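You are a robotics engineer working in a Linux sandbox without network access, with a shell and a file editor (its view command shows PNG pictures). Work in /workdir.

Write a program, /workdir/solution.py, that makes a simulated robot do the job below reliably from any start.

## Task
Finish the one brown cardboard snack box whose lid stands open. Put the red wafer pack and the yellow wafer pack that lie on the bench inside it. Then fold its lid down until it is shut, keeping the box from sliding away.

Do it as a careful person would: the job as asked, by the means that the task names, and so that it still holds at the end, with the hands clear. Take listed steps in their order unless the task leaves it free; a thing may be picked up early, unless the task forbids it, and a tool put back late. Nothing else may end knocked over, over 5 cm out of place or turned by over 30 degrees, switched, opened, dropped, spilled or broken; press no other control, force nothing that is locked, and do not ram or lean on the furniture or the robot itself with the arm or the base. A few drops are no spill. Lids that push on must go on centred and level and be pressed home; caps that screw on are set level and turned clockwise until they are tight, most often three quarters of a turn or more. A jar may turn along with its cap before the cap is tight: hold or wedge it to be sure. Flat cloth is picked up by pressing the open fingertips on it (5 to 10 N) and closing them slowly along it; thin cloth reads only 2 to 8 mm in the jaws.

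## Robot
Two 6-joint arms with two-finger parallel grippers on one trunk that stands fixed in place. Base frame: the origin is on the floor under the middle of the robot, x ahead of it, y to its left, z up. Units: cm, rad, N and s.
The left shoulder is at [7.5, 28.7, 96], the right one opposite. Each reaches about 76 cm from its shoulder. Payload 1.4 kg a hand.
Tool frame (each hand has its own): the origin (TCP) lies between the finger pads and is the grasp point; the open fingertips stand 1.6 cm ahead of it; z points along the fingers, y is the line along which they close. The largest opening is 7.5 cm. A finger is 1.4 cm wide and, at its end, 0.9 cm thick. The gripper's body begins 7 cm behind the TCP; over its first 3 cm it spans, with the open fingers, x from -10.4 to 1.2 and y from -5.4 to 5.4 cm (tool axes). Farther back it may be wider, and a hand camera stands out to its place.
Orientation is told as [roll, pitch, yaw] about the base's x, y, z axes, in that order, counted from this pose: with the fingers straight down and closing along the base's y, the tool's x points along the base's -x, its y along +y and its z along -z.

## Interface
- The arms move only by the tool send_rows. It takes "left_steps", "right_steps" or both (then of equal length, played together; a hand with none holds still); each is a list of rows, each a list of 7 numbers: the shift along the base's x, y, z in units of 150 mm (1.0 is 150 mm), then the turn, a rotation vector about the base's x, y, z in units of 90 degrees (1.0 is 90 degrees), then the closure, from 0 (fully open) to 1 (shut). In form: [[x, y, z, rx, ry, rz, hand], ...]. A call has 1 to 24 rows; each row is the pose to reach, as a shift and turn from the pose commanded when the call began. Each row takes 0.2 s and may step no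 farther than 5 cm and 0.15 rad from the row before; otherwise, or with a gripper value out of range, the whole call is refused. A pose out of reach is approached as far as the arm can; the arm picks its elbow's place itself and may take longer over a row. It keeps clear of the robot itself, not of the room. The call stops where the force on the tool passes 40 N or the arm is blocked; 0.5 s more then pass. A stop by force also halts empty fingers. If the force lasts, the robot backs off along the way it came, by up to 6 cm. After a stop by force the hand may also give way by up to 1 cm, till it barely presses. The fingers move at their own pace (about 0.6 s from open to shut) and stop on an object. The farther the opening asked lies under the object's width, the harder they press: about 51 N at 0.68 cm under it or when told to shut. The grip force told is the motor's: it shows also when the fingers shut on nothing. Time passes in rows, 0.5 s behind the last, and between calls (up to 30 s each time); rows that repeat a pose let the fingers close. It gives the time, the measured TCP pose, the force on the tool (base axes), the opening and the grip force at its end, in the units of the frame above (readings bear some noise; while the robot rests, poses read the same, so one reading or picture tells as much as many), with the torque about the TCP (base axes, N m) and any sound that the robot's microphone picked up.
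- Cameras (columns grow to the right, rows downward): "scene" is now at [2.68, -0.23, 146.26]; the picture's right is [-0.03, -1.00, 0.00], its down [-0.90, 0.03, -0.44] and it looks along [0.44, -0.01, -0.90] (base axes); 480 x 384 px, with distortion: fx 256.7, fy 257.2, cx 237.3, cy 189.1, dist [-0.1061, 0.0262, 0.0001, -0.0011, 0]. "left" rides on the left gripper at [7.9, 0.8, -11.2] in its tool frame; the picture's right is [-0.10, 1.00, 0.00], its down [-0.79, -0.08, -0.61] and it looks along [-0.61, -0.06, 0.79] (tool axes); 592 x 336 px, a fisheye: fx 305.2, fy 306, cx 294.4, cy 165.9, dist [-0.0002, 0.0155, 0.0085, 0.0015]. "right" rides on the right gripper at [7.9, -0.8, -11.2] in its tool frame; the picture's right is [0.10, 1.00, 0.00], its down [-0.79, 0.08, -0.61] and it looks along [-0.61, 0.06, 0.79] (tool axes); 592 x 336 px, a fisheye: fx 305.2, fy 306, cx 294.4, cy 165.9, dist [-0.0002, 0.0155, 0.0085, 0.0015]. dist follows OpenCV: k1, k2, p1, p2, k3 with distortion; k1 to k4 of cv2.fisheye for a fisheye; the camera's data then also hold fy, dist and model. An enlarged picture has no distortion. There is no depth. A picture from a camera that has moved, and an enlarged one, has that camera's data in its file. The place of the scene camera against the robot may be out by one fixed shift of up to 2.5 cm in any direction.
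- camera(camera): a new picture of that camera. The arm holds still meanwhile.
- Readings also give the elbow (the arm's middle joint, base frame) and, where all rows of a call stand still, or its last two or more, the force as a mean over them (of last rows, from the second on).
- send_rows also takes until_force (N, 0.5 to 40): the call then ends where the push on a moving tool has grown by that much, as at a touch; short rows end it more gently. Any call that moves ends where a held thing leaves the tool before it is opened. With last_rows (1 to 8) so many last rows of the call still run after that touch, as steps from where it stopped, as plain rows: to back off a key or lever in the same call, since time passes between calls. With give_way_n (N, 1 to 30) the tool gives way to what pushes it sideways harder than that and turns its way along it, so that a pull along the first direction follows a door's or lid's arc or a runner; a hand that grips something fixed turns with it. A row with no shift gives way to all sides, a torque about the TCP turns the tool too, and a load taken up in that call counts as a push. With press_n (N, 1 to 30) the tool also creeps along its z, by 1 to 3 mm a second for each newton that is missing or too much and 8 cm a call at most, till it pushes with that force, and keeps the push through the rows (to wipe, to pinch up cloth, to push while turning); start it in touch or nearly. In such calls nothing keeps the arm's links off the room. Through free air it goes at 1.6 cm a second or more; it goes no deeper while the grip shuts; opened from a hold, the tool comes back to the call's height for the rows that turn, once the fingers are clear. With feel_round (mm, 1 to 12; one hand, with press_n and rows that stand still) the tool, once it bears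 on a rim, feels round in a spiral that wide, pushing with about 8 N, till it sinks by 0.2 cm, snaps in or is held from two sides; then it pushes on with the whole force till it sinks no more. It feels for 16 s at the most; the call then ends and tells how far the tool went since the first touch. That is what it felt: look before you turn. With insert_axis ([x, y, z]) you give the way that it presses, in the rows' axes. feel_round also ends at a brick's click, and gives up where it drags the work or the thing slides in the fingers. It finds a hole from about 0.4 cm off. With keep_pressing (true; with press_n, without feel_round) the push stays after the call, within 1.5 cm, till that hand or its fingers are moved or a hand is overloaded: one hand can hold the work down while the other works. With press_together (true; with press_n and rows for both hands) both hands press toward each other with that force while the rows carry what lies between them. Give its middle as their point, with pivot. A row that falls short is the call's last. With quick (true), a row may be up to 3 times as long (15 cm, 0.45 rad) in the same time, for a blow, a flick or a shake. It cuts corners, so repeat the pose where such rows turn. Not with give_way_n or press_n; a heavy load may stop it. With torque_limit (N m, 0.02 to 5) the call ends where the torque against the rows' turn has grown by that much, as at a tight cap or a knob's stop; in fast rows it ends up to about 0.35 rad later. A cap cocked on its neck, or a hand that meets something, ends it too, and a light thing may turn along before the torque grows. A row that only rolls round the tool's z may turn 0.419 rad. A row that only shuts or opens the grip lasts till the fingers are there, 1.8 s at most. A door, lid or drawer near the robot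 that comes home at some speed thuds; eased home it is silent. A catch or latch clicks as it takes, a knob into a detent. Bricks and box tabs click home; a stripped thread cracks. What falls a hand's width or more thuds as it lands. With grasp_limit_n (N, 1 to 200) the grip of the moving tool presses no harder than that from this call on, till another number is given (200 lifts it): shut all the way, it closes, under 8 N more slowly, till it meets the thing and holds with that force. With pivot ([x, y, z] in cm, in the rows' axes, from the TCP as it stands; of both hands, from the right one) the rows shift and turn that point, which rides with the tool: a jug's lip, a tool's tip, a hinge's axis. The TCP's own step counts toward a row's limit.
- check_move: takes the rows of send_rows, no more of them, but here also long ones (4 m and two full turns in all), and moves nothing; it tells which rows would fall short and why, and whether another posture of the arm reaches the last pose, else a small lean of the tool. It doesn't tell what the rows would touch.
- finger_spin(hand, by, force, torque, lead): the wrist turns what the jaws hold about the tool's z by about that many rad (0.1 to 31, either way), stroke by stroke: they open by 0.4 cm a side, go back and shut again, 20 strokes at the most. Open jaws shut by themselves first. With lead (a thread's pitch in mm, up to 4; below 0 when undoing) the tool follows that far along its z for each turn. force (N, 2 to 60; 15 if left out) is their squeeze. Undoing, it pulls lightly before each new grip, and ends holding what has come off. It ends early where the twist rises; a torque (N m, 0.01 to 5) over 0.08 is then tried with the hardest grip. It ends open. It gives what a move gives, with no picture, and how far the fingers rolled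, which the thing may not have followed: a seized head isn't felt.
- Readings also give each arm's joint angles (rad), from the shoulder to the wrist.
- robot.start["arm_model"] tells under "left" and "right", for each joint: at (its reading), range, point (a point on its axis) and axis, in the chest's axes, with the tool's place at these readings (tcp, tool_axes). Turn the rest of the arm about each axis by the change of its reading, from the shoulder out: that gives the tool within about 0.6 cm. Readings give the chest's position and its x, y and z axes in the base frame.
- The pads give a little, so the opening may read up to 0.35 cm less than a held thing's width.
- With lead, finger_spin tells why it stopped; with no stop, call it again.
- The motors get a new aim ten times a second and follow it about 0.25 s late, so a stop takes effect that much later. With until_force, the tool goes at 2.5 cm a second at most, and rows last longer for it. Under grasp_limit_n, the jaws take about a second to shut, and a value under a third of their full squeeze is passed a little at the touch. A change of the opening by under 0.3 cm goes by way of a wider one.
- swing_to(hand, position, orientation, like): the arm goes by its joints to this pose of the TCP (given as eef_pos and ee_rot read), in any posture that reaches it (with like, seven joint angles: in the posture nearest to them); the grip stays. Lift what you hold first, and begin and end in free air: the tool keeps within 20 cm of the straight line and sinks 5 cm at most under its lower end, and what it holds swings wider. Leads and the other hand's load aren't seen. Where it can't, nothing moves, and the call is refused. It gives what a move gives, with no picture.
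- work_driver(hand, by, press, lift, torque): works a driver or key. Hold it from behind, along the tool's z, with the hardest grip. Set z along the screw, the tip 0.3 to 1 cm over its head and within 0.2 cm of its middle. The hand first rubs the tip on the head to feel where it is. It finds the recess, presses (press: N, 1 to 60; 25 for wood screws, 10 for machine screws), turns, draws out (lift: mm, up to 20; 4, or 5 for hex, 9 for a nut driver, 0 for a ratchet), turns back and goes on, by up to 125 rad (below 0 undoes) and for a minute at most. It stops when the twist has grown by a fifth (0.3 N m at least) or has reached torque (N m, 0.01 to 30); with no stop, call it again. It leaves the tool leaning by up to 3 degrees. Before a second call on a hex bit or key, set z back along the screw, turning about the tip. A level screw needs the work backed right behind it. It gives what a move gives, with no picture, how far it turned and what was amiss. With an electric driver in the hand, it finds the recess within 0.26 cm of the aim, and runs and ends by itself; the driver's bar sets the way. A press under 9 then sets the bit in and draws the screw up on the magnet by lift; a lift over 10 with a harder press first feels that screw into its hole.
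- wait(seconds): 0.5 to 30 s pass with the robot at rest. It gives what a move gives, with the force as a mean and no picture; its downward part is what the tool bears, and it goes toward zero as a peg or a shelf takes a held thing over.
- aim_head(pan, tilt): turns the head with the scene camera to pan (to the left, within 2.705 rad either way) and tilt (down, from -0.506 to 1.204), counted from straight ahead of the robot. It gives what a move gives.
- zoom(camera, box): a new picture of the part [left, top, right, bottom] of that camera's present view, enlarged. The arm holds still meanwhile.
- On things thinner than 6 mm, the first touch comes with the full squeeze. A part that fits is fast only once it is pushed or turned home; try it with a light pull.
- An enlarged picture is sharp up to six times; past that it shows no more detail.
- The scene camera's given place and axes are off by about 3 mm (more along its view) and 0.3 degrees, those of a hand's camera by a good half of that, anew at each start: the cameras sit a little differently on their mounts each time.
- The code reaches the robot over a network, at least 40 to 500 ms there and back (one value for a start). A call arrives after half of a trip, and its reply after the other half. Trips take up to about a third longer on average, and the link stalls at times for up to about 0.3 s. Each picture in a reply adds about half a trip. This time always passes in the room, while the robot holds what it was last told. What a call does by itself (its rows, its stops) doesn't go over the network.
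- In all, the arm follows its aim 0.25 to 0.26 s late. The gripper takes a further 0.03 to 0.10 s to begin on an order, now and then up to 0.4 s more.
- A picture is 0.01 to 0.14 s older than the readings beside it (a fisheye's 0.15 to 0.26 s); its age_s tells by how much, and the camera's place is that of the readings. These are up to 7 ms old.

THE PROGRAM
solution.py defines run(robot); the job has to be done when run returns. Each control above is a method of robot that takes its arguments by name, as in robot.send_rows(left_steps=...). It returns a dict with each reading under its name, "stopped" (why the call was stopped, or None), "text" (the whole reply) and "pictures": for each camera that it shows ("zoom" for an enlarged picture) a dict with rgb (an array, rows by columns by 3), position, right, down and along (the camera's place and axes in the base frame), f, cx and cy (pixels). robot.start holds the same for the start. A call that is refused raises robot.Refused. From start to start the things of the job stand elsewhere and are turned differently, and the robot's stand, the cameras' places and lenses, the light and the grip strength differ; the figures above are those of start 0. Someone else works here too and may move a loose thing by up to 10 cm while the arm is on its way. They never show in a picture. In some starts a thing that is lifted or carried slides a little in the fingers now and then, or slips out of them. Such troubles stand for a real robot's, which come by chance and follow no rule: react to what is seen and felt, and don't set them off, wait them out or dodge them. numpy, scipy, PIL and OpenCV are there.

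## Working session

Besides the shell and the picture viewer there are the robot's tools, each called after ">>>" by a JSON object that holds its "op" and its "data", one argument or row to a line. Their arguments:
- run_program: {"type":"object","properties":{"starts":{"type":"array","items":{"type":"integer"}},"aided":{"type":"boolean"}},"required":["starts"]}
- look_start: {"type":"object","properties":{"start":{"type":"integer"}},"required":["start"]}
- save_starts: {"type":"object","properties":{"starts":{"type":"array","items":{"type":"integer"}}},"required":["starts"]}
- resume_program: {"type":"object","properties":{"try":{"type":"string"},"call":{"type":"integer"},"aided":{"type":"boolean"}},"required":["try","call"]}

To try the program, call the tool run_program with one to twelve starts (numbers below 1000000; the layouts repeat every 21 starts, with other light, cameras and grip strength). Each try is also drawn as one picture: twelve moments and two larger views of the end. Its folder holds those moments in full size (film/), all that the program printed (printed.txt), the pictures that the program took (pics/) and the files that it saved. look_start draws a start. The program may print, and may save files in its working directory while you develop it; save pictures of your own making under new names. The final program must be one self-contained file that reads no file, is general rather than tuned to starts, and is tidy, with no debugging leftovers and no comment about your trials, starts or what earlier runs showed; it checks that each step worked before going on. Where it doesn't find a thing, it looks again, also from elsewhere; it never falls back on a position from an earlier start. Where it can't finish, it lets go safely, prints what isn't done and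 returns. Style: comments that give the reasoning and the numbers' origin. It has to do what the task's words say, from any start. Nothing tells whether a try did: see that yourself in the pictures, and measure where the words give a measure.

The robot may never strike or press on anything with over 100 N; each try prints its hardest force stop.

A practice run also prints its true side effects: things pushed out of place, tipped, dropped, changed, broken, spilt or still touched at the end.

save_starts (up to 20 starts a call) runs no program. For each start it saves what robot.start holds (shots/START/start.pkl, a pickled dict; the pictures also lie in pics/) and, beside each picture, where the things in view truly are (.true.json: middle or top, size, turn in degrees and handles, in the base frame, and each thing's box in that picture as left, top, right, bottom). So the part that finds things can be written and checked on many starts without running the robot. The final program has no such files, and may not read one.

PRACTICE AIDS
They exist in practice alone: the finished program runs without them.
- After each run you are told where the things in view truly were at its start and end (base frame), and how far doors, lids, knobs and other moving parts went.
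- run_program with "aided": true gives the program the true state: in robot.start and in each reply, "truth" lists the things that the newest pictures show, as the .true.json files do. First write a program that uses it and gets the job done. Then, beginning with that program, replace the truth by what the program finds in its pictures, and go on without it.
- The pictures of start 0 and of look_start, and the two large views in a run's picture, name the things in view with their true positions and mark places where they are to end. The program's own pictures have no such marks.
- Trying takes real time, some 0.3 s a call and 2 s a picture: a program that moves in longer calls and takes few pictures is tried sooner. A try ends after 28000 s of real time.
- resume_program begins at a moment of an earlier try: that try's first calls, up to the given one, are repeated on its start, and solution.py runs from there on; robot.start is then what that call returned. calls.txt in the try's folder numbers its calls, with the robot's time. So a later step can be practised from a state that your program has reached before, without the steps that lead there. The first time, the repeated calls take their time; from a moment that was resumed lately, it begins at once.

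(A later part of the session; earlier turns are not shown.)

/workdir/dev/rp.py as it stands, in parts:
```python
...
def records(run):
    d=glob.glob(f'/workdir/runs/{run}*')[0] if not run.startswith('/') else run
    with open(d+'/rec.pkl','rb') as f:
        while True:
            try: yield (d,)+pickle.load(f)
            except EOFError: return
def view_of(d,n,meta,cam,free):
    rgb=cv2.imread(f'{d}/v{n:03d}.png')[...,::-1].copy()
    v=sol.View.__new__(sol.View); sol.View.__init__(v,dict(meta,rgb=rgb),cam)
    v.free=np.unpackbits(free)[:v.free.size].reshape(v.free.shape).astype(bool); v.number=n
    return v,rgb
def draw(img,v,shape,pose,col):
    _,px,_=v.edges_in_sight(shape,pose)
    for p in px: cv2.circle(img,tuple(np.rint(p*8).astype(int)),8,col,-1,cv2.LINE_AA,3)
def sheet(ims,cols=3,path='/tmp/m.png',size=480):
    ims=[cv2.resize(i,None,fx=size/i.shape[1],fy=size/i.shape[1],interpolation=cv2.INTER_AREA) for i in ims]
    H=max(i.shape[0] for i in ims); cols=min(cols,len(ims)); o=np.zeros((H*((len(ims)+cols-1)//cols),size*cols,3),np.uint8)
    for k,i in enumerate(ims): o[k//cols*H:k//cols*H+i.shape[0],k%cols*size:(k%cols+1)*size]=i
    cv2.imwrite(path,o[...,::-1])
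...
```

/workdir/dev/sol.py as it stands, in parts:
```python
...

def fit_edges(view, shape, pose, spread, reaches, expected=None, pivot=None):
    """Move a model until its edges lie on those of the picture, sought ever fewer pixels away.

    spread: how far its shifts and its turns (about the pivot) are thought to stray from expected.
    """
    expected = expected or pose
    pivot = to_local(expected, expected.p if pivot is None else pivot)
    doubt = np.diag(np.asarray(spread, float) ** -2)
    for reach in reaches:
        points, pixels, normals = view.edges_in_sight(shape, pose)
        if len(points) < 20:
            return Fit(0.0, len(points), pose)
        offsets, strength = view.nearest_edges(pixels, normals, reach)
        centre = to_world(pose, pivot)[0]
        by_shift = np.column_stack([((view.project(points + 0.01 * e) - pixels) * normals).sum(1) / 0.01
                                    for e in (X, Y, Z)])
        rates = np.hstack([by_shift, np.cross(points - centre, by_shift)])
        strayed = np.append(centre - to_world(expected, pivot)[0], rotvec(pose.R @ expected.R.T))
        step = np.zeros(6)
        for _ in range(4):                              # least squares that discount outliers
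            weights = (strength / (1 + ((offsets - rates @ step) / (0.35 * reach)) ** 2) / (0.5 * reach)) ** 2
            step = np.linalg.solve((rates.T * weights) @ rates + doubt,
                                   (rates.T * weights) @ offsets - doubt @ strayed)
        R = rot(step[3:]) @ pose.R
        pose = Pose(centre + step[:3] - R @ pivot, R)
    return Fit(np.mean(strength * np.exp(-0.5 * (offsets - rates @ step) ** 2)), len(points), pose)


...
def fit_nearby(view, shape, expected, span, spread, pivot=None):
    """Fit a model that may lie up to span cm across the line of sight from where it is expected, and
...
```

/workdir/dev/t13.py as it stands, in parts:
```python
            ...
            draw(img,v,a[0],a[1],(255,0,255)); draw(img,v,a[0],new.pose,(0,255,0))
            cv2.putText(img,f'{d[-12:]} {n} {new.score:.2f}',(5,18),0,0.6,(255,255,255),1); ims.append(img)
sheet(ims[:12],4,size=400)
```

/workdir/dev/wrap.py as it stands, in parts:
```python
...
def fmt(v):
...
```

>>> {"op": "run_program", "data": {
  "starts": [21,22,23,24,25,26,27,28,29,30,31],
  "aided": true
}}

```text
start 21: the program ran to its end; ended at 1163 s after 535 calls; force stops 1, the hardest at 41 N; side effects: none; picture: runs/019_start21/film.png
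truly, at the start (base frame, cm): wafer pack middle [56.5, -34.4, 72.0], turned 17.0 degrees; snack box top [47.5, -5.5, 71.1], turned 147.0 degrees; wafer pack middle [45.5, 26.8, 72.0], turned -109.0 degrees; lid middle [42.9, -12.5, 83.8], turned to 117.4 degrees (shut 0.0, open 115.0); snack box middle [47.5, -5.5, 74.2], turned 147.0 degrees
truly, at the end (base frame, cm): wafer pack middle [49.0, 0.3, 73.1], turned 138.0 degrees; snack box top [47.0, -3.1, 71.1], turned 137.0 degrees; wafer pack middle [45.9, -3.9, 72.1], turned 138.0 degrees; lid middle [41.1, -9.5, 83.7], turned to 119.9 degrees (shut 0.0, open 115.0); snack box middle [47.0, -3.1, 74.2], turned 137.0 degrees
truly, parts that move: lid turns from 0 (shut) to 115 (open) degrees: 117.4 at the start, 112 to 122.9 on the way, 119.9 at the end; left front corner flap turns from 0 (shut) to 90 (open) degrees: 3.6 at the start, 3.6 to 3.6 on the way, 3.6 at the end; left front corner flap turns from 0 (shut) to 90 (open) degrees: 1.1 at the start, 1.1 to 1.1 on the way, 1.1 at the end; front wall turns from 0 (shut) to 90 (open) degrees: 0 at the start, 0 to 0 on the way, 0 at the end; left side wall front tab turns from 0 (shut) to 60 (open) degrees: -0 at the start, -0 to -0 on the way, -0 at the end; left front corner flap tab turns from 0 (shut) to 60 (open) degrees: -0 at the start, -0 to -0 on the way, 0 at the end; front wall turns from 0 (shut) to 90 (open) degrees: 0 at the start, 0 to 0 on the way, 0 at the end; front wall turns from 0 (shut) to 90 (open) degrees: 0 at the start, 0 to 0 on the way, 0 at the end
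Looking again: the box is not where it was.
Looking again: the box is not where it was.
Looking again: the left hand does not see the box.
Looking again: the yellow pack is not where it was.
Looking again: the yellow pack is not where it was.
Looking again: the left arm was stopped (stopped in row 2 (left hand): the force on the tool passed its limit at 41 N (the readings are from after the stop); the commanded pose is now the measured one).
Not done: the lid is not shut.

start 22: the program ran to its end; ended at 286 s after 110 calls; force stops 0; side effects: none; picture: runs/019_start22/film.png
truly, at the start (base frame, cm): wafer pack middle [48.3, -8.0, 72.0], turned 55.0 degrees; snack box top [56.4, 6.5, 71.1], turned -168.0 degrees; wafer pack middle [57.7, 20.9, 72.0], turned -57.0 degrees; lid middle [58.1, -1.7, 83.8], turned to 117.4 degrees (shut 0.0, open 115.0); snack box middle [56.4, 6.5, 74.2], turned -168.0 degrees
truly, at the end (base frame, cm): wafer pack middle [57.0, 8.7, 72.1], turned 12.0 degrees; snack box top [56.4, 6.6, 71.1], turned -168.0 degrees; wafer pack middle [56.8, 4.2, 72.1], turned 13.0 degrees; lid middle [56.2, 7.6, 77.0], turned to 0.8 degrees (shut 0.0, open 115.0)
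truly, parts that move: lid turns from 0 (shut) to 115 (open) degrees: 117.4 at the start, 0 to 117.9 on the way, 0.8 at the end; left front corner flap turns from 0 (shut) to 90 (open) degrees: 3.6 at the start, 3.6 to 3.6 on the way, 3.6 at the end; left front corner flap turns from 0 (shut) to 90 (open) degrees: 3.6 at the start, 3.6 to 3.6 on the way, 3.6 at the end; left front corner flap turns from 0 (shut) to 90 (open) degrees: 1.1 at the start, 1.1 to 1.1 on the way, 1.1 at the end; left side wall front tab turns from 0 (shut) to 60 (open) degrees: -0 at the start, -0 to -0 on the way, -0 at the end; front wall turns from 0 (shut) to 90 (open) degrees: 0 at the start, 0 to 0 on the way, 0 at the end; right front corner flap turns from 0 (shut) to 90 (open) degrees: 0 at the start, 0 to 0 on the way, 0 at the end; left front corner flap tab turns from 0 (shut) to 60 (open) degrees: -0 at the start, -0 to -0 on the way, -0 at the end
Both packs are in the box and its lid is shut.

start 23: the program ran to its end; ended at 306 s after 127 calls; force stops 0; side effects: none; picture: runs/019_start23/film.png
truly, at the start (base frame, cm): wafer pack middle [43.5, -27.8, 72.0], turned -46.0 degrees; snack box top [43.9, -7.9, 71.1], turned -118.0 degrees; wafer pack middle [56.1, 13.7, 72.0], turned 107.0 degrees; lid middle [51.3, -11.8, 83.8], turned to 117.3 degrees (shut 0.0, open 115.0); snack box middle [43.9, -7.9, 74.2], turned -118.0 degrees
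truly, at the end (base frame, cm): wafer pack middle [42.7, -10.0, 72.1], turned -30.0 degrees; snack box top [43.9, -7.9, 71.1], turned -118.0 degrees; wafer pack middle [56.1, 13.7, 72.0], turned 107.0 degrees; lid middle [51.3, -11.8, 83.8], turned to 117.4 degrees (shut 0.0, open 115.0)
truly, parts that move: lid turns from 0 (shut) to 115 (open) degrees: 117.3 at the start, 117.3 to 117.4 on the way, 117.4 at the end; front wall turns from 0 (shut) to 90 (open) degrees: 0 at the start, 0 to 0 on the way, 0 at the end; left front corner flap turns from 0 (shut) to 90 (open) degrees: 3.6 at the start, 3.6 to 3.6 on the way, 3.6 at the end; right front corner flap turns from 0 (shut) to 90 (open) degrees: 0 at the start, 0 to 0 on the way, 0 at the end; right front corner flap turns from 0 (shut) to 90 (open) degrees: 0 at the start, 0 to 0 on the way, 0 at the end; left front corner flap turns from 0 (shut) to 90 (open) degrees: 3.6 at the start, 3.6 to 3.6 on the way, 3.6 at the end; left front corner flap turns from 0 (shut) to 90 (open) degrees: 1.1 at the start, 1.1 to 1.1 on the way, 1.1 at the end; front wall turns from 0 (shut) to 90 (open) degrees: 0 at the start, 0 to 0 on the way, 0 at the end
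Looking again: the lid is not where it was.
Looking again: the lid is not where it was.
Looking again: the lid is not where it was.
Looking again: the lid is not where it was.
Looking again: the lid is not where it was.
Looking again: the lid is not where it was.
Looking again: the lid is not where it was.
Looking again: the lid is not where it was.
Looking again: the lid is not where it was.
Not done: the yellow pack is not in the box; the lid is not shut.

start 24: the program ran to its end; ended at 314 s after 110 calls; force stops 0; side effects: none; picture: runs/019_start24/film.png
truly, at the start (base frame, cm): wafer pack middle [62.7, -29.8, 72.0], turned 32.0 degrees; snack box top [58.1, -3.6, 71.1], turned -1.0 degrees; wafer pack middle [49.5, 17.0, 72.0], turned -93.0 degrees; lid middle [58.3, 4.8, 83.8], turned to 117.4 degrees (shut 0.0, open 115.0); snack box middle [58.1, -3.6, 74.2], turned -1.0 degrees
truly, at the end (base frame, cm): wafer pack middle [60.2, -3.8, 72.1], turned 89.0 degrees; snack box top [58.3, -3.9, 71.1], turned -1.0 degrees; wafer pack middle [56.2, -4.7, 73.5], turned -1.0 degrees; lid middle [58.2, -5.0, 77.0], turned to 0.8 degrees (shut 0.0, open 115.0)
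truly, parts that move: lid turns from 0 (shut) to 115 (open) degrees: 117.4 at the start, -0 to 117.8 on the way, 0.8 at the end; left front corner flap turns from 0 (shut) to 90 (open) degrees: 3.6 at the start, 3.6 to 3.6 on the way, 3.6 at the end; left front corner flap tab turns from 0 (shut) to 60 (open) degrees: -0 at the start, -0 to -0 on the way, -0 at the end; left front corner flap turns from 0 (shut) to 90 (open) degrees: 3.6 at the start, 3.6 to 3.6 on the way, 3.6 at the end; left front corner flap turns from 0 (shut) to 90 (open) degrees: 1.1 at the start, 1.1 to 1.1 on the way, 1.1 at the end; left side wall front tab turns from 0 (shut) to 60 (open) degrees: -0 at the start, -0 to -0 on the way, -0 at the end; front wall turns from 0 (shut) to 90 (open) degrees: 0 at the start, 0 to 0 on the way, 0 at the end; right front corner flap turns from 0 (shut) to 90 (open) degrees: 0 at the start, 0 to 0 on the way, 0 at the end
Both packs are in the box and its lid is shut.

start 25: the program ran to its end; ended at 396 s after 216 calls; force stops 0; side effects: none; picture: runs/019_start25/film.png
truly, at the start (base frame, cm): wafer pack middle [50.0, -22.2, 72.0], turned -156.0 degrees; snack box top [50.9, -7.0, 71.1], turned -111.0 degrees; wafer pack middle [61.0, 8.4, 72.0], turned 50.0 degrees; lid middle [58.8, -10.0, 83.8], turned to 117.4 degrees (shut 0.0, open 115.0); snack box middle [50.9, -7.0, 74.2], turned -111.0 degrees
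truly, at the end (base frame, cm): wafer pack middle [51.6, -4.9, 72.1], turned 159.0 degrees; snack box top [50.9, -7.0, 71.1], turned -111.0 degrees; wafer pack middle [61.6, 8.0, 72.0], turned 52.0 degrees; lid middle [58.8, -10.0, 83.8], turned to 117.5 degrees (shut 0.0, open 115.0); snack box middle [50.9, -7.0, 74.2], turned -111.0 degrees
truly, parts that move: lid turns from 0 (shut) to 115 (open) degrees: 117.4 at the start, 117.4 to 117.5 on the way, 117.5 at the end; left front corner flap turns from 0 (shut) to 90 (open) degrees: 3.6 at the start, 3.6 to 3.6 on the way, 3.6 at the end; left front corner flap tab turns from 0 (shut) to 60 (open) degrees: -0 at the start, -0 to -0 on the way, -0 at the end; left front corner flap turns from 0 (shut) to 90 (open) degrees: 3.6 at the start, 3.6 to 3.6 on the way, 3.6 at the end; left front corner flap turns from 0 (shut) to 90 (open) degrees: 1.1 at the start, 1.1 to 1.1 on the way, 1.1 at the end; front wall turns from 0 (shut) to 90 (open) degrees: 0 at the start, 0 to 0 on the way, 0 at the end; front wall turns from 0 (shut) to 90 (open) degrees: 0 at the start, 0 to 0 on the way, 0 at the end; right front corner flap turns from 0 (shut) to 90 (open) degrees: 0 at the start, 0 to 0 on the way, 0 at the end
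Looking again: the grip on the yellow pack has failed.
Looking again: the grip on the yellow pack has failed.
Looking again: the yellow pack is not where it was.
Looking again: the yellow pack is not where it was.
Looking again: the yellow pack is not where it was.
Looking again: the yellow pack is not where it was.
Looking again: the yellow pack is not where it was.
Looking again: the yellow pack is not where it was.
Not done: the yellow pack is not in the box; the lid is not shut.

start 26: the program ran to its end; ended at 303 s after 111 calls; force stops 0; side effects: none; picture: runs/019_start26/film.png
truly, at the start (base frame, cm): wafer pack middle [64.3, -27.4, 72.0], turned 76.0 degrees; snack box top [50.0, 3.8, 71.1], turned -156.0 degrees; wafer pack middle [65.4, 20.1, 72.0], turned 165.0 degrees; lid middle [53.4, -3.9, 83.8], turned to 117.3 degrees (shut 0.0, open 115.0); snack box middle [50.0, 3.8, 74.2], turned -156.0 degrees
truly, at the end (base frame, cm): wafer pack middle [48.6, 5.2, 72.1], turned 25.0 degrees; snack box top [50.2, 3.9, 71.1], turned -156.0 degrees; wafer pack middle [51.2, 1.3, 72.1], turned -156.0 degrees; lid middle [49.8, 4.9, 77.0], turned to 0.8 degrees (shut 0.0, open 115.0)
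truly, parts that move: lid turns from 0 (shut) to 115 (open) degrees: 117.3 at the start, -0 to 118.6 on the way, 0.8 at the end; right front corner flap turns from 0 (shut) to 90 (open) degrees: 0 at the start, 0 to 0 on the way, 0 at the end; front wall turns from 0 (shut) to 90 (open) degrees: 0 at the start, 0 to 0 on the way, 0 at the end; left front corner flap turns from 0 (shut) to 90 (open) degrees: 3.6 at the start, 3.6 to 178.2 on the way, 3.6 at the end; right side wall turns from 0 (shut) to 90 (open) degrees: 0 at the start, 0 to 0 on the way, 0 at the end; left side wall turns from 0 (shut) to 90 (open) degrees: 2.5 at the start, 2.2 to 2.5 on the way, 2.2 at the end; right front corner flap tab turns from 0 (shut) to 60 (open) degrees: 0.1 at the start, 0.1 to 0.1 on the way, 0.1 at the end; right front corner flap turns from 0 (shut) to 90 (open) degrees: 0 at the start, 0 to 0 on the way, 0 at the end
Both packs are in the box and its lid is shut.

start 27: the program ran to its end; ended at 306 s after 116 calls; force stops 0; side effects: none; picture: runs/019_start27/film.png
truly, at the start (base frame, cm): wafer pack middle [57.5, -30.7, 72.0], turned -26.0 degrees; snack box top [53.1, -7.1, 71.1], turned 27.0 degrees; wafer pack middle [59.5, 21.7, 72.0], turned -66.0 degrees; lid middle [49.3, 0.4, 83.8], turned to 117.4 degrees (shut 0.0, open 115.0); snack box middle [53.1, -7.1, 74.2], turned 27.0 degrees
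truly, at the end (base frame, cm): wafer pack middle [54.8, -6.6, 72.1], turned 118.0 degrees; wafer pack middle [54.4, -8.5, 74.1], turned 27.0 degrees; lid middle [53.7, -8.4, 77.0], turned to 0.8 degrees (shut 0.0, open 115.0)
truly, parts that move: lid turns from 0 (shut) to 115 (open) degrees: 117.4 at the start, -0 to 118.9 on the way, 0.8 at the end; left front corner flap turns from 0 (shut) to 90 (open) degrees: 3.6 at the start, 3.6 to 178.2 on the way, 3.6 at the end; front wall turns from 0 (shut) to 90 (open) degrees: 0 at the start, 0 to 0 on the way, 0 at the end; right front corner flap turns from 0 (shut) to 90 (open) degrees: 0 at the start, 0 to 0 on the way, 0 at the end; left front corner flap tab turns from 0 (shut) to 60 (open) degrees: -0 at the start, -0 to -0 on the way, -0 at the end; left front corner flap turns from 0 (shut) to 90 (open) degrees: 3.6 at the start, 3.6 to 3.6 on the way, 3.6 at the end; left front corner flap turns from 0 (shut) to 90 (open) degrees: 1.1 at the start, 1.1 to 1.1 on the way, 1.1 at the end; front wall turns from 0 (shut) to 90 (open) degrees: 0 at the start, 0 to 0 on the way, 0 at the end
Both packs are in the box and its lid is shut.

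start 28: the program ran to its end; ended at 448 s after 149 calls; force stops 0; side effects: none; picture: runs/019_start28/film.png
truly, at the start (base frame, cm): wafer pack middle [48.5, -31.5, 72.0], turned -21.0 degrees; snack box top [43.3, -7.7, 71.1], turned -171.0 degrees; wafer pack middle [48.1, 18.1, 72.0], turned -19.0 degrees; lid middle [44.7, -16.0, 83.8], turned to 117.3 degrees (shut 0.0, open 115.0); snack box middle [43.3, -7.7, 74.2], turned -171.0 degrees
truly, at the end (base frame, cm): wafer pack middle [41.4, -7.8, 72.1], turned -81.0 degrees; wafer pack middle [46.4, -6.6, 72.1], turned -82.0 degrees; lid middle [43.4, -6.2, 77.0], turned to 0.8 degrees (shut 0.0, open 115.0)
truly, parts that move: lid turns from 0 (shut) to 115 (open) degrees: 117.3 at the start, -0 to 117.7 on the way, 0.8 at the end; left front corner flap turns from 0 (shut) to 90 (open) degrees: 3.6 at the start, 3.6 to 178.2 on the way, 3.6 at the end; front wall turns from 0 (shut) to 90 (open) degrees: 0 at the start, 0 to 0 on the way, 0 at the end; right front corner flap turns from 0 (shut) to 90 (open) degrees: 0 at the start, 0 to 0 on the way, 0 at the end; right side wall turns from 0 (shut) to 90 (open) degrees: 0 at the start, 0 to 0 on the way, 0 at the end; left side wall turns from 0 (shut) to 90 (open) degrees: 2.5 at the start, 2.2 to 2.5 on the way, 2.2 at the end; right front corner flap tab turns from 0 (shut) to 60 (open) degrees: 0.1 at the start, 0.1 to 0.1 on the way, 0.1 at the end; front wall turns from 0 (shut) to 90 (open) degrees: 0 at the start, 0 to 0 on the way, 0 at the end
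Looking again: the right arm was stopped (stopped in row 13 (right hand): the held thing left the tool; the commanded pose is now the measured one).
Both packs are in the box and its lid is shut.

start 29: the program ran to its end; ended at 277 s after 120 calls; force stops 0; side effects: none; picture: runs/019_start29/film.png
truly, at the start (base frame, cm): wafer pack middle [57.4, -29.8, 72.0], turned 57.0 degrees; snack box top [51.1, -1.1, 71.1], turned -15.0 degrees; wafer pack middle [52.1, 26.2, 72.0], turned -69.0 degrees; lid middle [53.3, 7.0, 83.8], turned to 117.4 degrees (shut 0.0, open 115.0); snack box middle [51.1, -1.1, 74.2], turned -15.0 degrees
truly, at the end (base frame, cm): wafer pack middle [47.9, -0.5, 72.1], turned 73.0 degrees; snack box top [50.8, -1.3, 71.1], turned -17.0 degrees; wafer pack middle [53.5, -2.1, 72.1], turned 73.0 degrees; lid middle [50.5, -2.4, 77.0], turned to 0.8 degrees (shut 0.0, open 115.0)
truly, parts that move: lid turns from 0 (shut) to 115 (open) degrees: 117.4 at the start, -0 to 120.5 on the way, 0.8 at the end; left front corner flap turns from 0 (shut) to 90 (open) degrees: 3.6 at the start, 3.6 to 3.6 on the way, 3.6 at the end; left front corner flap tab turns from 0 (shut) to 60 (open) degrees: -0 at the start, -0 to -0 on the way, -0 at the end; left front corner flap turns from 0 (shut) to 90 (open) degrees: 3.6 at the start, 3.6 to 3.6 on the way, 3.6 at the end; left front corner flap turns from 0 (shut) to 90 (open) degrees: 1.1 at the start, 1.1 to 1.1 on the way, 1.1 at the end; right front corner flap turns from 0 (shut) to 90 (open) degrees: 0 at the start, 0 to 0 on the way, 0 at the end; front wall turns from 0 (shut) to 90 (open) degrees: 0 at the start, 0 to 0 on the way, 0 at the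 end; right side wall turns from 0 (shut) to 90 (open) degrees: 0 at the start, 0 to 0 on the way, 0 at the end
Both packs are in the box and its lid is shut.

start 30: the program ran to its end; ended at 263 s after 120 calls; force stops 0; side effects: none; picture: runs/019_start30/film.png
truly, at the start (base frame, cm): wafer pack middle [67.2, -39.1, 72.0], turned -50.0 degrees; snack box top [61.3, 7.6, 71.1], turned -143.0 degrees; wafer pack middle [63.9, 25.6, 72.0], turned 61.0 degrees; lid middle [66.4, 0.9, 83.8], turned to 117.4 degrees (shut 0.0, open 115.0); snack box middle [61.3, 7.6, 74.2], turned -143.0 degrees
truly, at the end (base frame, cm): wafer pack middle [63.8, 9.1, 72.1], turned -61.0 degrees; snack box top [61.1, 7.2, 71.1], turned -139.0 degrees; wafer pack middle [59.3, 5.7, 72.1], turned -49.0 degrees; lid middle [60.4, 8.0, 77.0], turned to 0.8 degrees (shut 0.0, open 115.0)
truly, parts that move: lid turns from 0 (shut) to 115 (open) degrees: 117.4 at the start, -0 to 120.7 on the way, 0.8 at the end; front wall turns from 0 (shut) to 90 (open) degrees: 0 at the start, 0 to 0 on the way, 0 at the end; left front corner flap tab turns from 0 (shut) to 60 (open) degrees: -0 at the start, -0 to -0 on the way, -0 at the end; right front corner flap turns from 0 (shut) to 90 (open) degrees: 0 at the start, 0 to 0 on the way, 0 at the end; left front corner flap turns from 0 (shut) to 90 (open) degrees: 3.6 at the start, 3.6 to 3.6 on the way, 3.6 at the end; left front corner flap turns from 0 (shut) to 90 (open) degrees: 1.1 at the start, 1.1 to 1.1 on the way, 1.1 at the end; right side wall turns from 0 (shut) to 90 (open) degrees: 0 at the start, 0 to 0 on the way, 0 at the end; left side wall turns from 0 (shut) to 90 (open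) degrees: 2.5 at the start, 2.2 to 2.5 on the way, 2.2 at the end
Both packs are in the box and its lid is shut.

start 31: the program ran to its end; ended at 257 s after 113 calls; force stops 0; side effects: none; picture: runs/019_start31/film.png
truly, at the start (base frame, cm): wafer pack middle [54.6, -7.5, 72.0], turned 22.0 degrees; snack box top [55.5, 7.6, 71.1], turned 158.0 degrees; wafer pack middle [63.7, 28.1, 72.0], turned -3.0 degrees; lid middle [52.4, -0.2, 83.8], turned to 117.4 degrees (shut 0.0, open 115.0); snack box middle [55.5, 7.6, 74.2], turned 158.0 degrees
truly, at the end (base frame, cm): wafer pack middle [54.5, 5.3, 72.1], turned -20.0 degrees; snack box top [55.5, 7.6, 71.1], turned 158.0 degrees; wafer pack middle [56.1, 9.2, 72.1], turned -22.0 degrees; lid middle [55.9, 8.6, 77.0], turned to 0.8 degrees (shut 0.0, open 115.0)
truly, parts that move: lid turns from 0 (shut) to 115 (open) degrees: 117.4 at the start, -0 to 117.9 on the way, 0.8 at the end; left side wall turns from 0 (shut) to 90 (open) degrees: 2.2 at the start, 2.2 to 2.5 on the way, 2.2 at the end; left front corner flap turns from 0 (shut) to 90 (open) degrees: 3.6 at the start, 3.6 to 3.6 on the way, 3.6 at the end; left back corner flap turns from 0 (shut) to 90 (open) degrees: 0.1 at the start, 0.1 to 0.1 on the way, 0.1 at the end; left front corner flap turns from 0 (shut) to 90 (open) degrees: 178.2 at the start, 178.2 to 178.2 on the way, 178.2 at the end; left side wall front tab turns from 0 (shut) to 60 (open) degrees: -0 at the start, -0 to -0 on the way, -0 at the end; left side wall rear tab turns from 0 (shut) to 60 (open) degrees: -0 at the start, -0 to -0 on the way, -0 at the end; left front corner flap tab turns from 0 (shut) to 60 (open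) degrees: -0 at the start, -0 to -0 on the way, -0 at the end
Both packs are in the box and its lid is shut.
```

```bash
cd /workdir; python3 dev/sm.py 019 | cut -c1-700; grep -h bare_spots runs/019_*/log.txt | awk 'NR%4==1' | head -14
```

```text
019_start21 Frr arby:v012=0.42 arby:v012=0.42 Frr !the box is not where it was arby:v052=0.27 R5.2 !the box is not where it was Fly R3.9 arby:v122=0.0 arby:v122=0.14 arby:v129=0.2 arby:v129=0.2 !the left hand does not see the box Fly arby:v142=0.12 arby:v142=0.12 arby:v145=0.13 arby:v145=0.13 pack:v153=0 !the yellow pack is not where it was Fly pack:v168=0 !the yellow pack is not where it was Fly STOP !the left arm was stopped (stopped in row 2 (left hand): the force on the tool passed its limit at 41 N (the readings are from after the stop); the commanded pose is now the measured one) Fly R5.1 C1.3r8 arby:v251=0.0 arby:v267=0.37 C1.3r8 arby:v284=0.0 arby:v300=0.37 C1.3r8 arby:v317=0.0 arby:
019_start22 Frr R6.8 Fly R4.6 C1.2r8 thud t283.1
019_start23 Frr Frr held:v035=0.84 R1.9 Fly !the lid is not where it was Fly !the lid is not where it was Fly !the lid is not where it was Fly !the lid is not where it was Fly !the lid is not where it was Fly !the lid is not where it was Fly !the lid is not where it was Fly !the lid is not where it was Fly !the lid is not where it was t303.1
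019_start24 Frr R2.5 Fly R5.7 C1.1l8 thud t310.8
019_start25 Frr R1.9 Fly !the grip on the yellow pack has failed Fly Fly Fly !the grip on the yellow pack has failed Fly Fly DRAG arby:v132=0.0 Fly pack:v149=0 !the yellow pack is not where it was Fly pack:v160=0 !the yellow pack is not where it was Fly Fly pack:v175=0 !the yellow pack is not where it was Fly pack:v186=0 !the yellow pack is not where it was Fly pack:v197=0 !the yellow pack is not where it was Fly pack:v208=0 !the yellow pack is not where it was t395.6
019_start26 Frr R6.3 Fly R5.8 C0.9r8 t300.0
019_start27 Frr R2.0 Fly R6.9 C1.3l8 thud t303.1
019_start28 Frr Frr STOP !the right arm was stopped (stopped in row 13 (right hand): the held thing left the tool; the commanded pose is now the measured one) Frr R2.0 Fly Fly held:v102=0.83 held:v105=0.8 R5.7 C0.9r8 t444.5
019_start29 Frr Frr R2.8 Fly R3.7 C1.0l9 thud t274.8
019_start30 Frr R6.8 Fly R1.9 C2.4r9 t260.9
019_start31 Flr R5.5 Fly R4.2 C1.5r8 t254.0
     - bare_spots v007 Box(P([46.7 -5.1 71.9] z[0. 0. 1.] y147) lid 117.4) ->  39 [54.5   6.   71.89] [67.   26.   71.89] [0.1s]
     - bare_spots v137 Box(P([46.2 -2.7 71.9] z[0. 0. 1.] y138) lid 118.9) ->  39 [47.    6.   71.89] [67.   33.5  71.89] [0.1s]
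     - bare_spots v237 Box(P([46.2 -2.7 71.9] z[0. 0. 1.] y138) lid 118.9) ->  161 [ 47.   -54.    71.89] [77.   33.5  71.89] [0.1s]
     - bare_spots v369 Box(P([46.2 -2.7 71.9] z[0. 0. 1.] y138) lid 119.0) ->  161 [ 47.   -54.    71.89] [77.   33.5  71.89] [0.1s]
     - bare_spots v499 Box(P([46.2 -2.7 71.9] z[0. 0. 1.] y138) lid 119.0) ->  107 [ 47.   -54.    71.89] [77.   33.5  71.89] [0.1s]
     - bare_spots v084 Box(P([58.   5.8 71.8] z[0. 0. 1.] y-168) lid 117.4) ->  150 [ 54.5 -54.   71.8] [77.  38.5 71.8] [0.1s]
     - bare_spots v061 Box(P([43.1 -8.9 72.7] z[0. 0. 1.] y-117) lid 117.4) ->  17 [47.   18.5  72.68] [67.   33.5  72.68] [0.1s]
     - bare_spots v095 Box(P([43.1 -8.9 72.7] z[0. 0. 1.] y-117) lid 118.0) ->  17 [47.   18.5  72.68] [67.   33.5  72.68] [0.1s]
     - bare_spots v127 Box(P([43.1 -8.9 72.7] z[0. 0. 1.] y-117) lid 118.0) ->  17 [47.   18.5  72.68] [67.   33.5  72.68] [0.1s]
     - bare_spots v111 Box(P([57.6 -3.1 71.6] z[0. 0. 1.] y-1) lid 1.0) ->  151 [ 57.   -54.    71.65] [77.   28.5  71.65] [0.0s]
     - bare_spots v118 Box(P([50.7 -6.2 72. ] z[0. 0. 1.] y-110) lid 117.4) ->  98 [ 52.   -54.    72.05] [ 77.   -26.5   72.05] [0.1s]
     - bare_spots v181 Box(P([50.7 -6.2 72. ] z[0. 0. 1.] y-110) lid 117.4) ->  98 [ 52.   -54.    72.05] [ 77.   -26.5   72.05] [0.1s]
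     - bare_spots v008 Box(P([50.2  3.2 71.5] z[0. 0. 1.] y-156) lid 117.4) ->  8 [52.   28.5  71.45] [62.   33.5  71.45] [0.1s]
     - bare_spots v007 Box(P([52.5 -6.5 72.3] z[0. 0. 1.] y27) lid 117.4) ->  40 [ 52.   -54.    72.28] [ 77.   -21.5   72.28] [0.1s]
```

```bash
cd /workdir; sed -n 1,75p runs/019_start21/log.txt | cut -c1-230
```

```text
 > survey 
      T pack [56.5, -34.4, 72.0] 17.0 0 box [47.5, -5.5, 71.1] 147.0 pack [45.5, 26.8, 72.0] -109.0 0 lid 117.4 
   - search_box v005 2.05 72.00 -> Fit(0.77 n364 P([47.  -5.1 71.5] z[0. 0. 1.] y147))  [1.1s]
   - fit_nearby v006 -> Fit(0.73 n365 P([46.7 -5.1 71.9] z[-0.  0.  1.] y147))  [0.7s]
   - measure_box Box(P([47.  -5.1 71.5] z[0. 0. 1.] y147) lid 117.4) -> Box(P([46.7 -5.1 71.9] z[0. 0. 1.] y147) lid 117.4)  [2.1s]
   > find_packs 
     - bare_spots v007 Box(P([46.7 -5.1 71.9] z[0. 0. 1.] y147) lid 117.4) ->  39 [54.5   6.   71.89] [67.   26.   71.89] [0.1s]
     - find_pack v008 yellow -> Fit(0.96 n177 P([44.7 27.4 72.5] z[0.01 0.02 1.  ] y70))  [0.4s]
     - find_pack v009 red -> Fit(1.05 n177 P([ 55.9 -34.2  72.8] z[0.   0.01 1.  ] y17))  [0.7s]
 > stow red
   - costs_of_sides red -> [1.32 0.27 0.33 0.  ]  [4.4s]
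   - direct_plan red [1.32 0.27 0.33 0.  ] -> Plan(4.4 right G(0.0 P([ 55.7 -34.3  73.9] z[ 0.33  0.1  -0.94] y-163) roll 0 [0. 0. 5.]) None)  [10.2s]
   - relay_plan red [1.32 0.27 0.33 0.  ] 4.35 -> None  [0.7s]
   > fetch red right G(0.0 P([ 55.7 -34.3  73.9] z[ 0.33  0.1  -0.94] y-163) roll 0 [0. 0. 5.])
     > visit_box right
       - travel right P([45.4 -2.7 91.8] z[ 0.18  0.11 -0.98] y-108) -> None err [-0.05  0.14  0.03] 0.8 lead [0.  0.  0.4] w7.52 [0.8s]
       - fit_nearby v012 -> Fit(0.42 n275 P([50.6 -1.1 69. ] z[-0.04 -0.01  1.  ] y149))  [1.8s]
       - fit_nearby v012 -> Fit(0.42 n275 P([50.6 -1.1 69. ] z[-0.04 -0.01  1.  ] y149))  [1.7s]
       - travel right P([43.5 -2.7 91.5] z[ 0.4   0.05 -0.91] y-131) -> None err [-0.03 -0.08 -0.12] 1.3 lead [0.  0.  0.4] w7.52 [0.1s]
       - fit_nearby v015 -> Fit(0.54 n282 P([49.9 -0.6 69.6] z[-0.03  0.02  1.  ] y149))  [1.9s]
       - align right P([49.9 -0.6 69.6] z[-0.03  0.02  1.  ] y149) P([46.7 -5.1 71.9] z[0. 0. 1.] y147) -> None shift [-2.02 -4.88  2.62] slack [ 0.96 -1.12  2.82] [0.0s]
     - travel right P([ 53.4 -35.   80.5] z[ 0.33  0.1  -0.94] y-163) -> None err [ 0.19 -0.17  1.11] 0.7 lead [0.  0.  0.4] w6.17 [1.2s]
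     - find_pack v019 red -> Fit(1.02 n167 P([ 55.4 -38.7  74.8] z[-0.11  0.03  0.99] y18))  [1.1s]
   < fetch  -> False  [11.2s]
   - direct_plan red [1.32 0.27 0.33 0.  ] -> Plan(4.4 right G(0.0 P([ 55.2 -38.8  75.9] z[ 0.33  0.1  -0.94] y-163) roll 0 [0. 0. 5.]) None)  [8.9s]
   - relay_plan red [1.32 0.27 0.33 0.  ] 4.35 -> None  [0.7s]
   > fetch red right G(0.0 P([ 55.2 -38.8  75.9] z[ 0.33  0.1  -0.94] y-163) roll 0 [0. 0. 5.])
     - travel right P([ 52.9 -39.5  82.5] z[ 0.33  0.1  -0.94] y-163) -> None err [-0.48 -0.08 -0.71] 1.3 lead [0.  0.  0.4] w6.17 [0.2s]
     - find_pack v023 red -> Fit(1.07 n141 P([ 55.4 -38.9  75.2] z[-0.06 -0.    1.  ] y17))  [0.1s]
     - settle right P([ 54.1 -39.3  79.1] z[ 0.33  0.1  -0.94] y-163) -> None err [-0.24  0.06 -0.53] 0.4 lead [-0.24  0.38 -0.55] w6.17 [0.1s]
     - find_pack v028 red -> Fit(1.05 n141 P([ 55.2 -38.7  75. ] z[-0.08  0.02  1.  ] y18))  [0.4s]
     - settle right P([ 54.9 -38.8  76.1] z[ 0.33  0.1  -0.94] y-163) -> None err [ 0.08  0.09 -0.02] 0.2 lead [-0.09  0.18 -0.58] w6.17 [0.0s]
     - find_pack v032 red -> Fit(1.03 n141 P([ 54.9 -38.7  74.9] z[-0.08  0.01  1.  ] y17))  [0.4s]
     - settle right P([ 54.7 -38.8  76. ] z[ 0.33  0.1  -0.94] y-163) -> None err [ 0.15  0.03 -0.03] 0.7 lead [-0.75  0.07 -0.53] w6.17 [0.1s]
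     - work_jaws right -> None 3.91 [0.0s]
        T pack [55.0, -34.3, 75.2] 17.0 3 box [47.5, -5.5, 71.1] 147.0 pack [45.5, 26.8, 72.0] -109.0 0 lid 117.4 
     - find_held v039 red P([ 0.1 -0.   1. ] z[-0.35  0.   -0.94] y180) -> Fit(1.00 n104 P([ 0.2 -0.1  1.3] z[-0.31  0.   -0.95] y-180))  [0.1s]
     - sight_load right v039 -> None P([ 0.2 -0.1  1.3] z[-0.31  0.   -0.95] y-180) w3.91 [0.1s]
   < fetch  -> True  [2.8s]
   > put_in_box right [1.32 0.27 0.33 0.  ]
     - travel right P([46.9 -3.5 84.4] z[ 0.53 -0.03 -0.84] y142) -> None err [0.09 0.06 0.92] 0.6 lead [0.  0.  0.4] w3.91 [4.3s]
        T pack [49.9, -0.4, 80.7] -33.0 17 box [46.5, -4.3, 71.1] 141.0 pack [45.5, 26.8, 72.0] -109.0 0 lid 117.3 
     - find_held v042 red P([ 0.2 -0.1  1.3] z[-0.31  0.   -0.95] y-180) -> Fit(1.00 n105 P([ 0.2 -0.1  1.3] z[-0.32  0.01 -0.95] y-180))  [0.1s]
     - sight_load right v042 -> None P([ 0.2 -0.1  1.3] z[-0.32  0.01 -0.95] y-180) w3.91 [0.1s]
     ! watch_box the box is not where it was
   ! put_in_box the box is not where it was
 ! stow the box is not where it was
 > survey 
   - fit_nearby v044 -> Fit(0.74 n135 P([45.7 -3.9 71.9] z[-0.  0.  1.] y141))  [0.6s]
   - measure_box Box(P([46.7 -5.1 71.9] z[0. 0. 1.] y147) lid 117.4) -> Box(P([45.7 -3.9 71.9] z[0. 0. 1.] y141) lid 117.4)  [1.5s]
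   - travel right P([ 54.7 -38.8  81. ] z[ 0.33  0.1  -0.94] y-163) 4.00 -> None err [-0.06  0.29  0.66] 0.4 lead [0.  0.  0.4] w3.91 [4.3s]
      T pack [56.4, -33.9, 77.7] 17.0 0 box [46.5, -4.3, 71.1] 141.0 pack [45.5, 26.8, 72.0] -109.0 0 lid 117.3 
   - fit_nearby v047 -> Fit(0.74 n327 P([45.7 -3.9 71.9] z[-0.  0.  1.] y141))  [0.7s]
   - measure_box Box(P([45.7 -3.9 71.9] z[0. 0. 1.] y141) lid 117.4) -> Box(P([45.7 -3.9 71.9] z[0. 0. 1.] y141) lid 117.4)  [2.2s]
   > find_packs 
        T pack [56.4, -34.0, 77.6] 17.0 0 box [46.5, -4.3, 71.1] 141.0 pack [45.5, 26.8, 72.0] -109.0 0 lid 117.3 
     - bare_spots v048 Box(P([45.7 -3.9 71.9] z[0. 0. 1.] y141) lid 117.4) ->  38 [54.5   6.   71.89] [67.   26.   71.89] [0.0s]
     - find_pack v049 yellow -> Fit(0.95 n177 P([44.7 27.4 72.5] z[0.01 0.02 1.  ] y70))  [0.4s]
 > stow red
   - costs_of_sides red -> [1.36 0.31 0.   1.01]  [3.1s]
   > put_in_box right [1.36 0.31 0.   1.01]
     - travel right P([46.8 -2.5 84.3] z[-0.21  0.49 -0.84] y-33) -> None err [ 0.08 -0.34 -0.58] 1.3 lead [0.  0.  0.4] w3.91 [0.8s]
        T pack [49.8, 0.0, 79.3] 140.0 15 box [46.5, -4.3, 71.1] 141.0 pack [45.5, 26.8, 72.0] -109.0 0 lid 117.4 
     - find_held v052 red P([ 0.2 -0.1  1.3] z[-0.32  0.01 -0.95] y-180) -> Fit(1.02 n104 P([ 0.2 -0.1  1. ] z[-0.27  0.01 -0.96] y-180))  [0.1s]
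     - sight_load right v052 -> None P([ 0.2 -0.1  1. ] z[-0.27  0.01 -0.96] y-180) w3.91 [0.2s]
     - fit_nearby v052 -> Fit(0.27 n179 P([46.  -5.6 70.8] z[0.01 0.   1.  ] y143))  [0.8s]
     release Rel(5.2 P([46.8 -2.5 75.6] z[-0.21  0.49 -0.84] y-33) [ 0.8 -2.5  0. ]) pack at P([46.7 -2.1 74.7] z[-0.   -0.35  0.94] y142) bench 71.89
     > let_go right Rel(5.2 P([46.8 -2.5 75.6] z[-0.21  0.49 -0.84] y-33) [ 0.8 -2.5  0. ])
       - settle right P([46.8 -2.5 84.3] z[-0.21  0.49 -0.84] y-33) -> None err [ 0.   -0.03 -0.06] 0.4 lead [-0.01  0.41  1.09] w3.91 [0.0s]
       - settle right P([46.8 -2.5 75.6] z[-0.21  0.49 -0.84] y-33) 1.00 -> None err [1.52 1.54 5.66] 1.7 lead [-0.41 -0.44 -1.91] w3.91 [0.1s]
          T pack [51.7, 2.4, 73.1] 134.0 90 box [48.8, -1.3, 71.1] 134.0 pack [45.5, 26.8, 72.0] -109.0 0 lid 122.9 
       - work_jaws right 4.90 -> None 4.92 [0.0s]
     > look_for right red
       > visit_box right red
         - travel right P([39.7 -6.3 99.5] z[ 0.17  0.11 -0.98] y173) -> None err [2.05 1.76 0.6 ] 6.0 lead [0.  0.  0.4] w7.49 [0.3s]
```

```bash
cd /workdir/dev; export OMP_NUM_THREADS=1 OPENBLAS_NUM_THREADS=1; cat > t15.py <<'EOF'
from rp import *
ims=[]
for arg in sys.argv[1:]:
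    run,nums=arg.split(':'); nums=[int(x) for x in nums.split(',')]; seen=set()
    for d,name,n,meta,cam,free,a,r,T in records('/workdir/runs/'+run):
        if name=='fit_nearby' and n in nums and n not in seen:
            seen.add(n); v,rgb=view_of(d,n,meta,cam,free); new=sol.fit_nearby(v,*a)
            print(d[-12:],n,'span',a[2],fmt(r),'new',fmt(new),'expected',fmt(a[1]))
            img=(255*(rgb/255)**0.7).astype(np.uint8); img[~v.free]//=2
            draw(img,v,a[0],a[1],(255,0,255)); draw(img,v,a[0],new.pose,(0,255,0))
            cv2.putText(img,f'{d[-12:]} {n} {new.score:.2f}',(5,18),0,0.6,(255,255,255),1); ims.append(img)
sheet(ims[:12],3,size=500)
EOF
python3 t15.py 019_start21:12,15,52
```

```text
/019_start21 12 span 6.5 Fit(0.42 n275 P([50.6 -1.1 69. ] z[-0.04 -0.01  1.  ] y149)) new Fit(0.42 n275 P([50.6 -1.1 69. ] z[-0.04 -0.01  1.  ] y149)) expected P([46.7 -5.1 71.9] z[0. 0. 1.] y147)
/019_start21 15 span 6.5 Fit(0.54 n282 P([49.9 -0.6 69.6] z[-0.03  0.02  1.  ] y149)) new Fit(0.54 n282 P([49.9 -0.6 69.6] z[-0.03  0.02  1.  ] y149)) expected P([46.7 -5.1 71.9] z[0. 0. 1.] y147)
/019_start21 52 span 2.0 Fit(0.27 n179 P([46.  -5.6 70.8] z[0.01 0.   1.  ] y143)) new Fit(0.27 n179 P([46.  -5.6 70.8] z[0.01 0.   1.  ] y143)) expected P([45.7 -3.9 71.9] z[0. 0. 1.] y141)
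```

View /tmp/m.png

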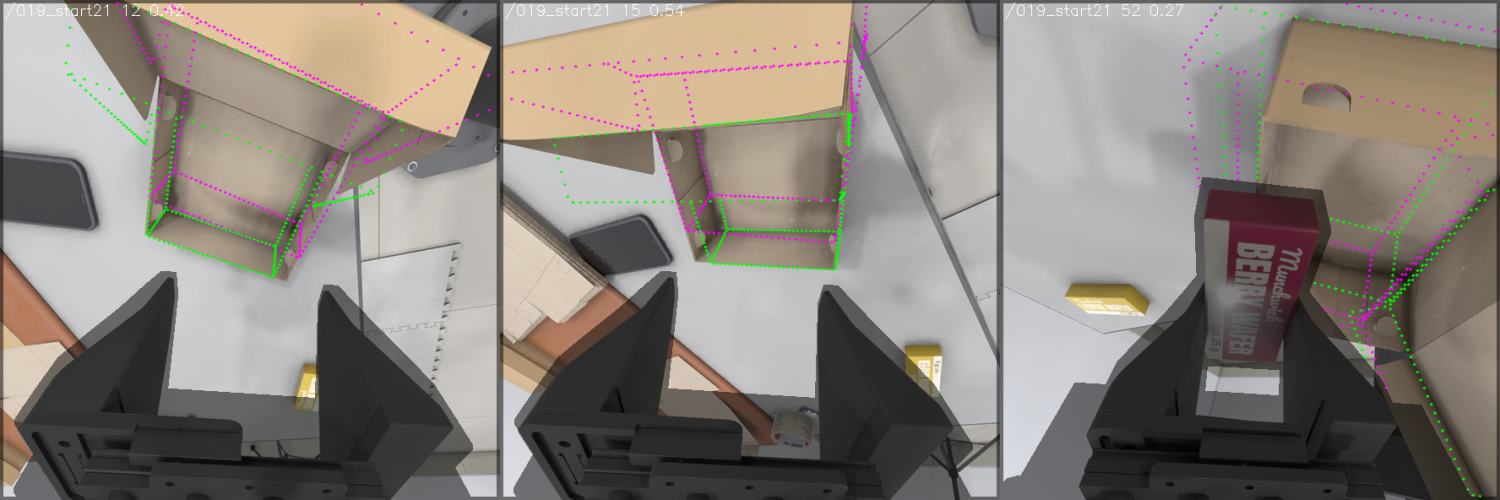

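```bash
cd /workdir; grep -n "closing_plan" runs/019_start21/log.txt | head -2; awk '/> fold_lid/{n++} n==1' runs/019_start21/log.txt | head -32 | cut -c1-230; echo; awk '/> stow yellow/{n++} n==1' runs/019_start23/log.txt | head -20 | cut -c1-230
```

```text
292:   - closing_plan  -> Closing(1.3 right [ 0.53  0.36 -0.77] (0, 9.4) leave 8 P([50.5  3.2 74.9] z[-0.04 -0.77 -0.64] y159))  [8.8s]
314:   - closing_plan  -> Closing(1.3 right [ 0.53  0.36 -0.77] (0, 9.4) leave 8 P([50.5  3.3 74.9] z[-0.04 -0.77 -0.64] y159))  [9.0s]
 > fold_lid 
   - closing_plan  -> Closing(1.3 right [ 0.53  0.36 -0.77] (0, 9.4) leave 8 P([50.5  3.2 74.9] z[-0.04 -0.77 -0.64] y159))  [8.8s]
   > approach left P([52.   6.3 78.2] z[-0.04 -0.77 -0.64] y159)
     - travel left P([52.   6.3 78.2] z[-0.04 -0.77 -0.64] y159) -> None err [1.41 0.49 0.43] 2.8 lead [0.  0.  0.4] w0.0 [0.2s]
     - fit_nearby v239 -> Fit(0.68 n221 P([46.1 -2.7 72. ] z[-0.  0.  1.] y137))  [0.8s]
     - align left P([46.1 -2.7 72. ] z[-0.  0.  1.] y137) P([46.2 -2.7 71.9] z[0. 0. 1.] y138) -> None shift [0.16 0.99 0.45] slack [ 2.08 -0.75  2.53] [0.0s]
     - settle left P([52.   6.3 78.2] z[-0.04 -0.77 -0.64] y159) -> None err [-0.16  0.03 -0.17] 0.4 lead [-1.23 -0.34  0.8 ] w0.0 [0.0s]
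   - settle left P([50.9  3.6 74.9] z[-0.04 -0.77 -0.64] y159) 0.80 -> None err [-0.1  -0.02 -0.1 ] 0.3 lead [-1.52 -0.18 -0.34] w0.0 [0.0s]
   > approach right P([ 33.6 -15.   90.8] z[ 0.53  0.36 -0.77] y157)
     - travel right P([ 33.6 -15.   90.8] z[ 0.53  0.36 -0.77] y157) -> None err [-41.71  -2.45   5.65] 45.5 lead [0.  0.  0.4] w3.07 [0.3s]
     - fit_nearby v251 -> Fit(0.00 n0 P([47.2 -1.6 74.3] z[0. 0. 1.] y138))  [0.4s]
     - settle right P([ 33.6 -15.   90.8] z[ 0.53  0.36 -0.77] y157) -> None err [-39.33  -2.32   5.08] 38.3 lead [ 1.98  0.12 -0.25] w0.0 [0.0s]
   - settle right P([ 36.2 -13.2  87. ] z[ 0.53  0.36 -0.77] y157) -> None err [-39.46  -2.37   4.98] 31.7 lead [ 1.98  0.12 -0.26] w0.0 [0.0s]
   - travel left P([ 22.6  46.1 100.6] z[-0.02 -0.03 -1.  ] y-177) 4.00 -> None err [ 1.62 -0.02 -0.08] 3.7 lead [0.  0.  0.4] w0.0 [0.2s]
 > survey 
   - fit_nearby v267 -> Fit(0.37 n220 P([46.1 -2.8 71.9] z[ 0. -0.  1.] y137))  [0.6s]
   - measure_box Box(P([46.2 -2.7 71.9] z[0. 0. 1.] y138) lid 0.0) -> Box(P([46.2 -2.7 71.9] z[0. 0. 1.] y138) lid 119.0)  [2.3s]
   - travel right P([ 20.9 -50.2 102.6] z[-0.    0.03 -1.  ] y177) 4.00 -> None err [-26.85  27.05   0.09] 27.7 lead [0.  0.  0.4] w0.0 [0.2s]
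   - fit_nearby v270 -> Fit(0.69 n326 P([46.2 -2.7 71.9] z[-0.01 -0.01  1.  ] y138))  [0.8s]
   - measure_box Box(P([46.2 -2.7 71.9] z[0. 0. 1.] y138) lid 119.0) -> Box(P([46.2 -2.7 71.9] z[0. 0. 1.] y138) lid 119.0)  [2.3s]
   > find_packs 
     - bare_spots v271 Box(P([46.2 -2.7 71.9] z[0. 0. 1.] y138) lid 119.0) ->  161 [ 47.   -54.    71.89] [77.   33.5  71.89] [0.1s]

 > stow yellow
   - costs_of_sides yellow -> [0. 0. 0. 0.]  [0.0s]
   - direct_plan yellow [0. 0. 0. 0.] -> Plan(3.7 left G(0.0 P([55.1 13.2 74.7] z[ 0.14 -0.45 -0.88] y108) roll 0 [0. 0. 5.]) None)  [6.1s]
   - relay_plan yellow [0. 0. 0. 0.] 3.72 -> None  [0.8s]
   > fetch yellow left G(0.0 P([55.1 13.2 74.7] z[ 0.14 -0.45 -0.88] y108) roll 0 [0. 0. 5.])
     > visit_box left
       - travel left P([39.1 -8.6 92.3] z[ 0.28 -0.29 -0.91] y91) -> None err [-0.21  0.23  0.64] 0.2 lead [0.  0.  0.4] w7.52 [0.2s]
       ! watch_box the lid is not where it was
     ! visit_box the lid is not where it was
   ! fetch the lid is not where it was
 ! stow the lid is not where it was
 > survey 
   - fit_nearby v057 -> Fit(0.73 n99 P([43.1 -8.9 72.7] z[-0. -0.  1.] y-118))  [0.4s]
   - measure_box Box(P([43.1 -8.9 72.7] z[0. 0. 1.] y-117) lid 117.4) -> None  [0.5s]
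   - search_box v058 2.05 72.68 -> None  [0.1s]
   - search_box v058 1.57 72.68 -> None  [0.1s]
   - travel left P([ 23.  46. 100.] z[ 0. -0. -1.] y-180) 4.00 -> None err [0.13 0.14 0.34] 0.9 lead [0.  0.  0.4] w7.52 [0.2s]
   - fit_nearby v060 -> Fit(0.66 n433 P([43.1 -8.9 72.7] z[ 0. -0.  1.] y-117))  [0.4s]
   - measure_box Box(P([43.1 -8.9 72.7] z[0. 0. 1.] y-117) lid 117.4) -> Box(P([43.1 -8.9 72.7] z[0. 0. 1.] y-117) lid 117.4)  [2.1s]
   > find_packs 
```

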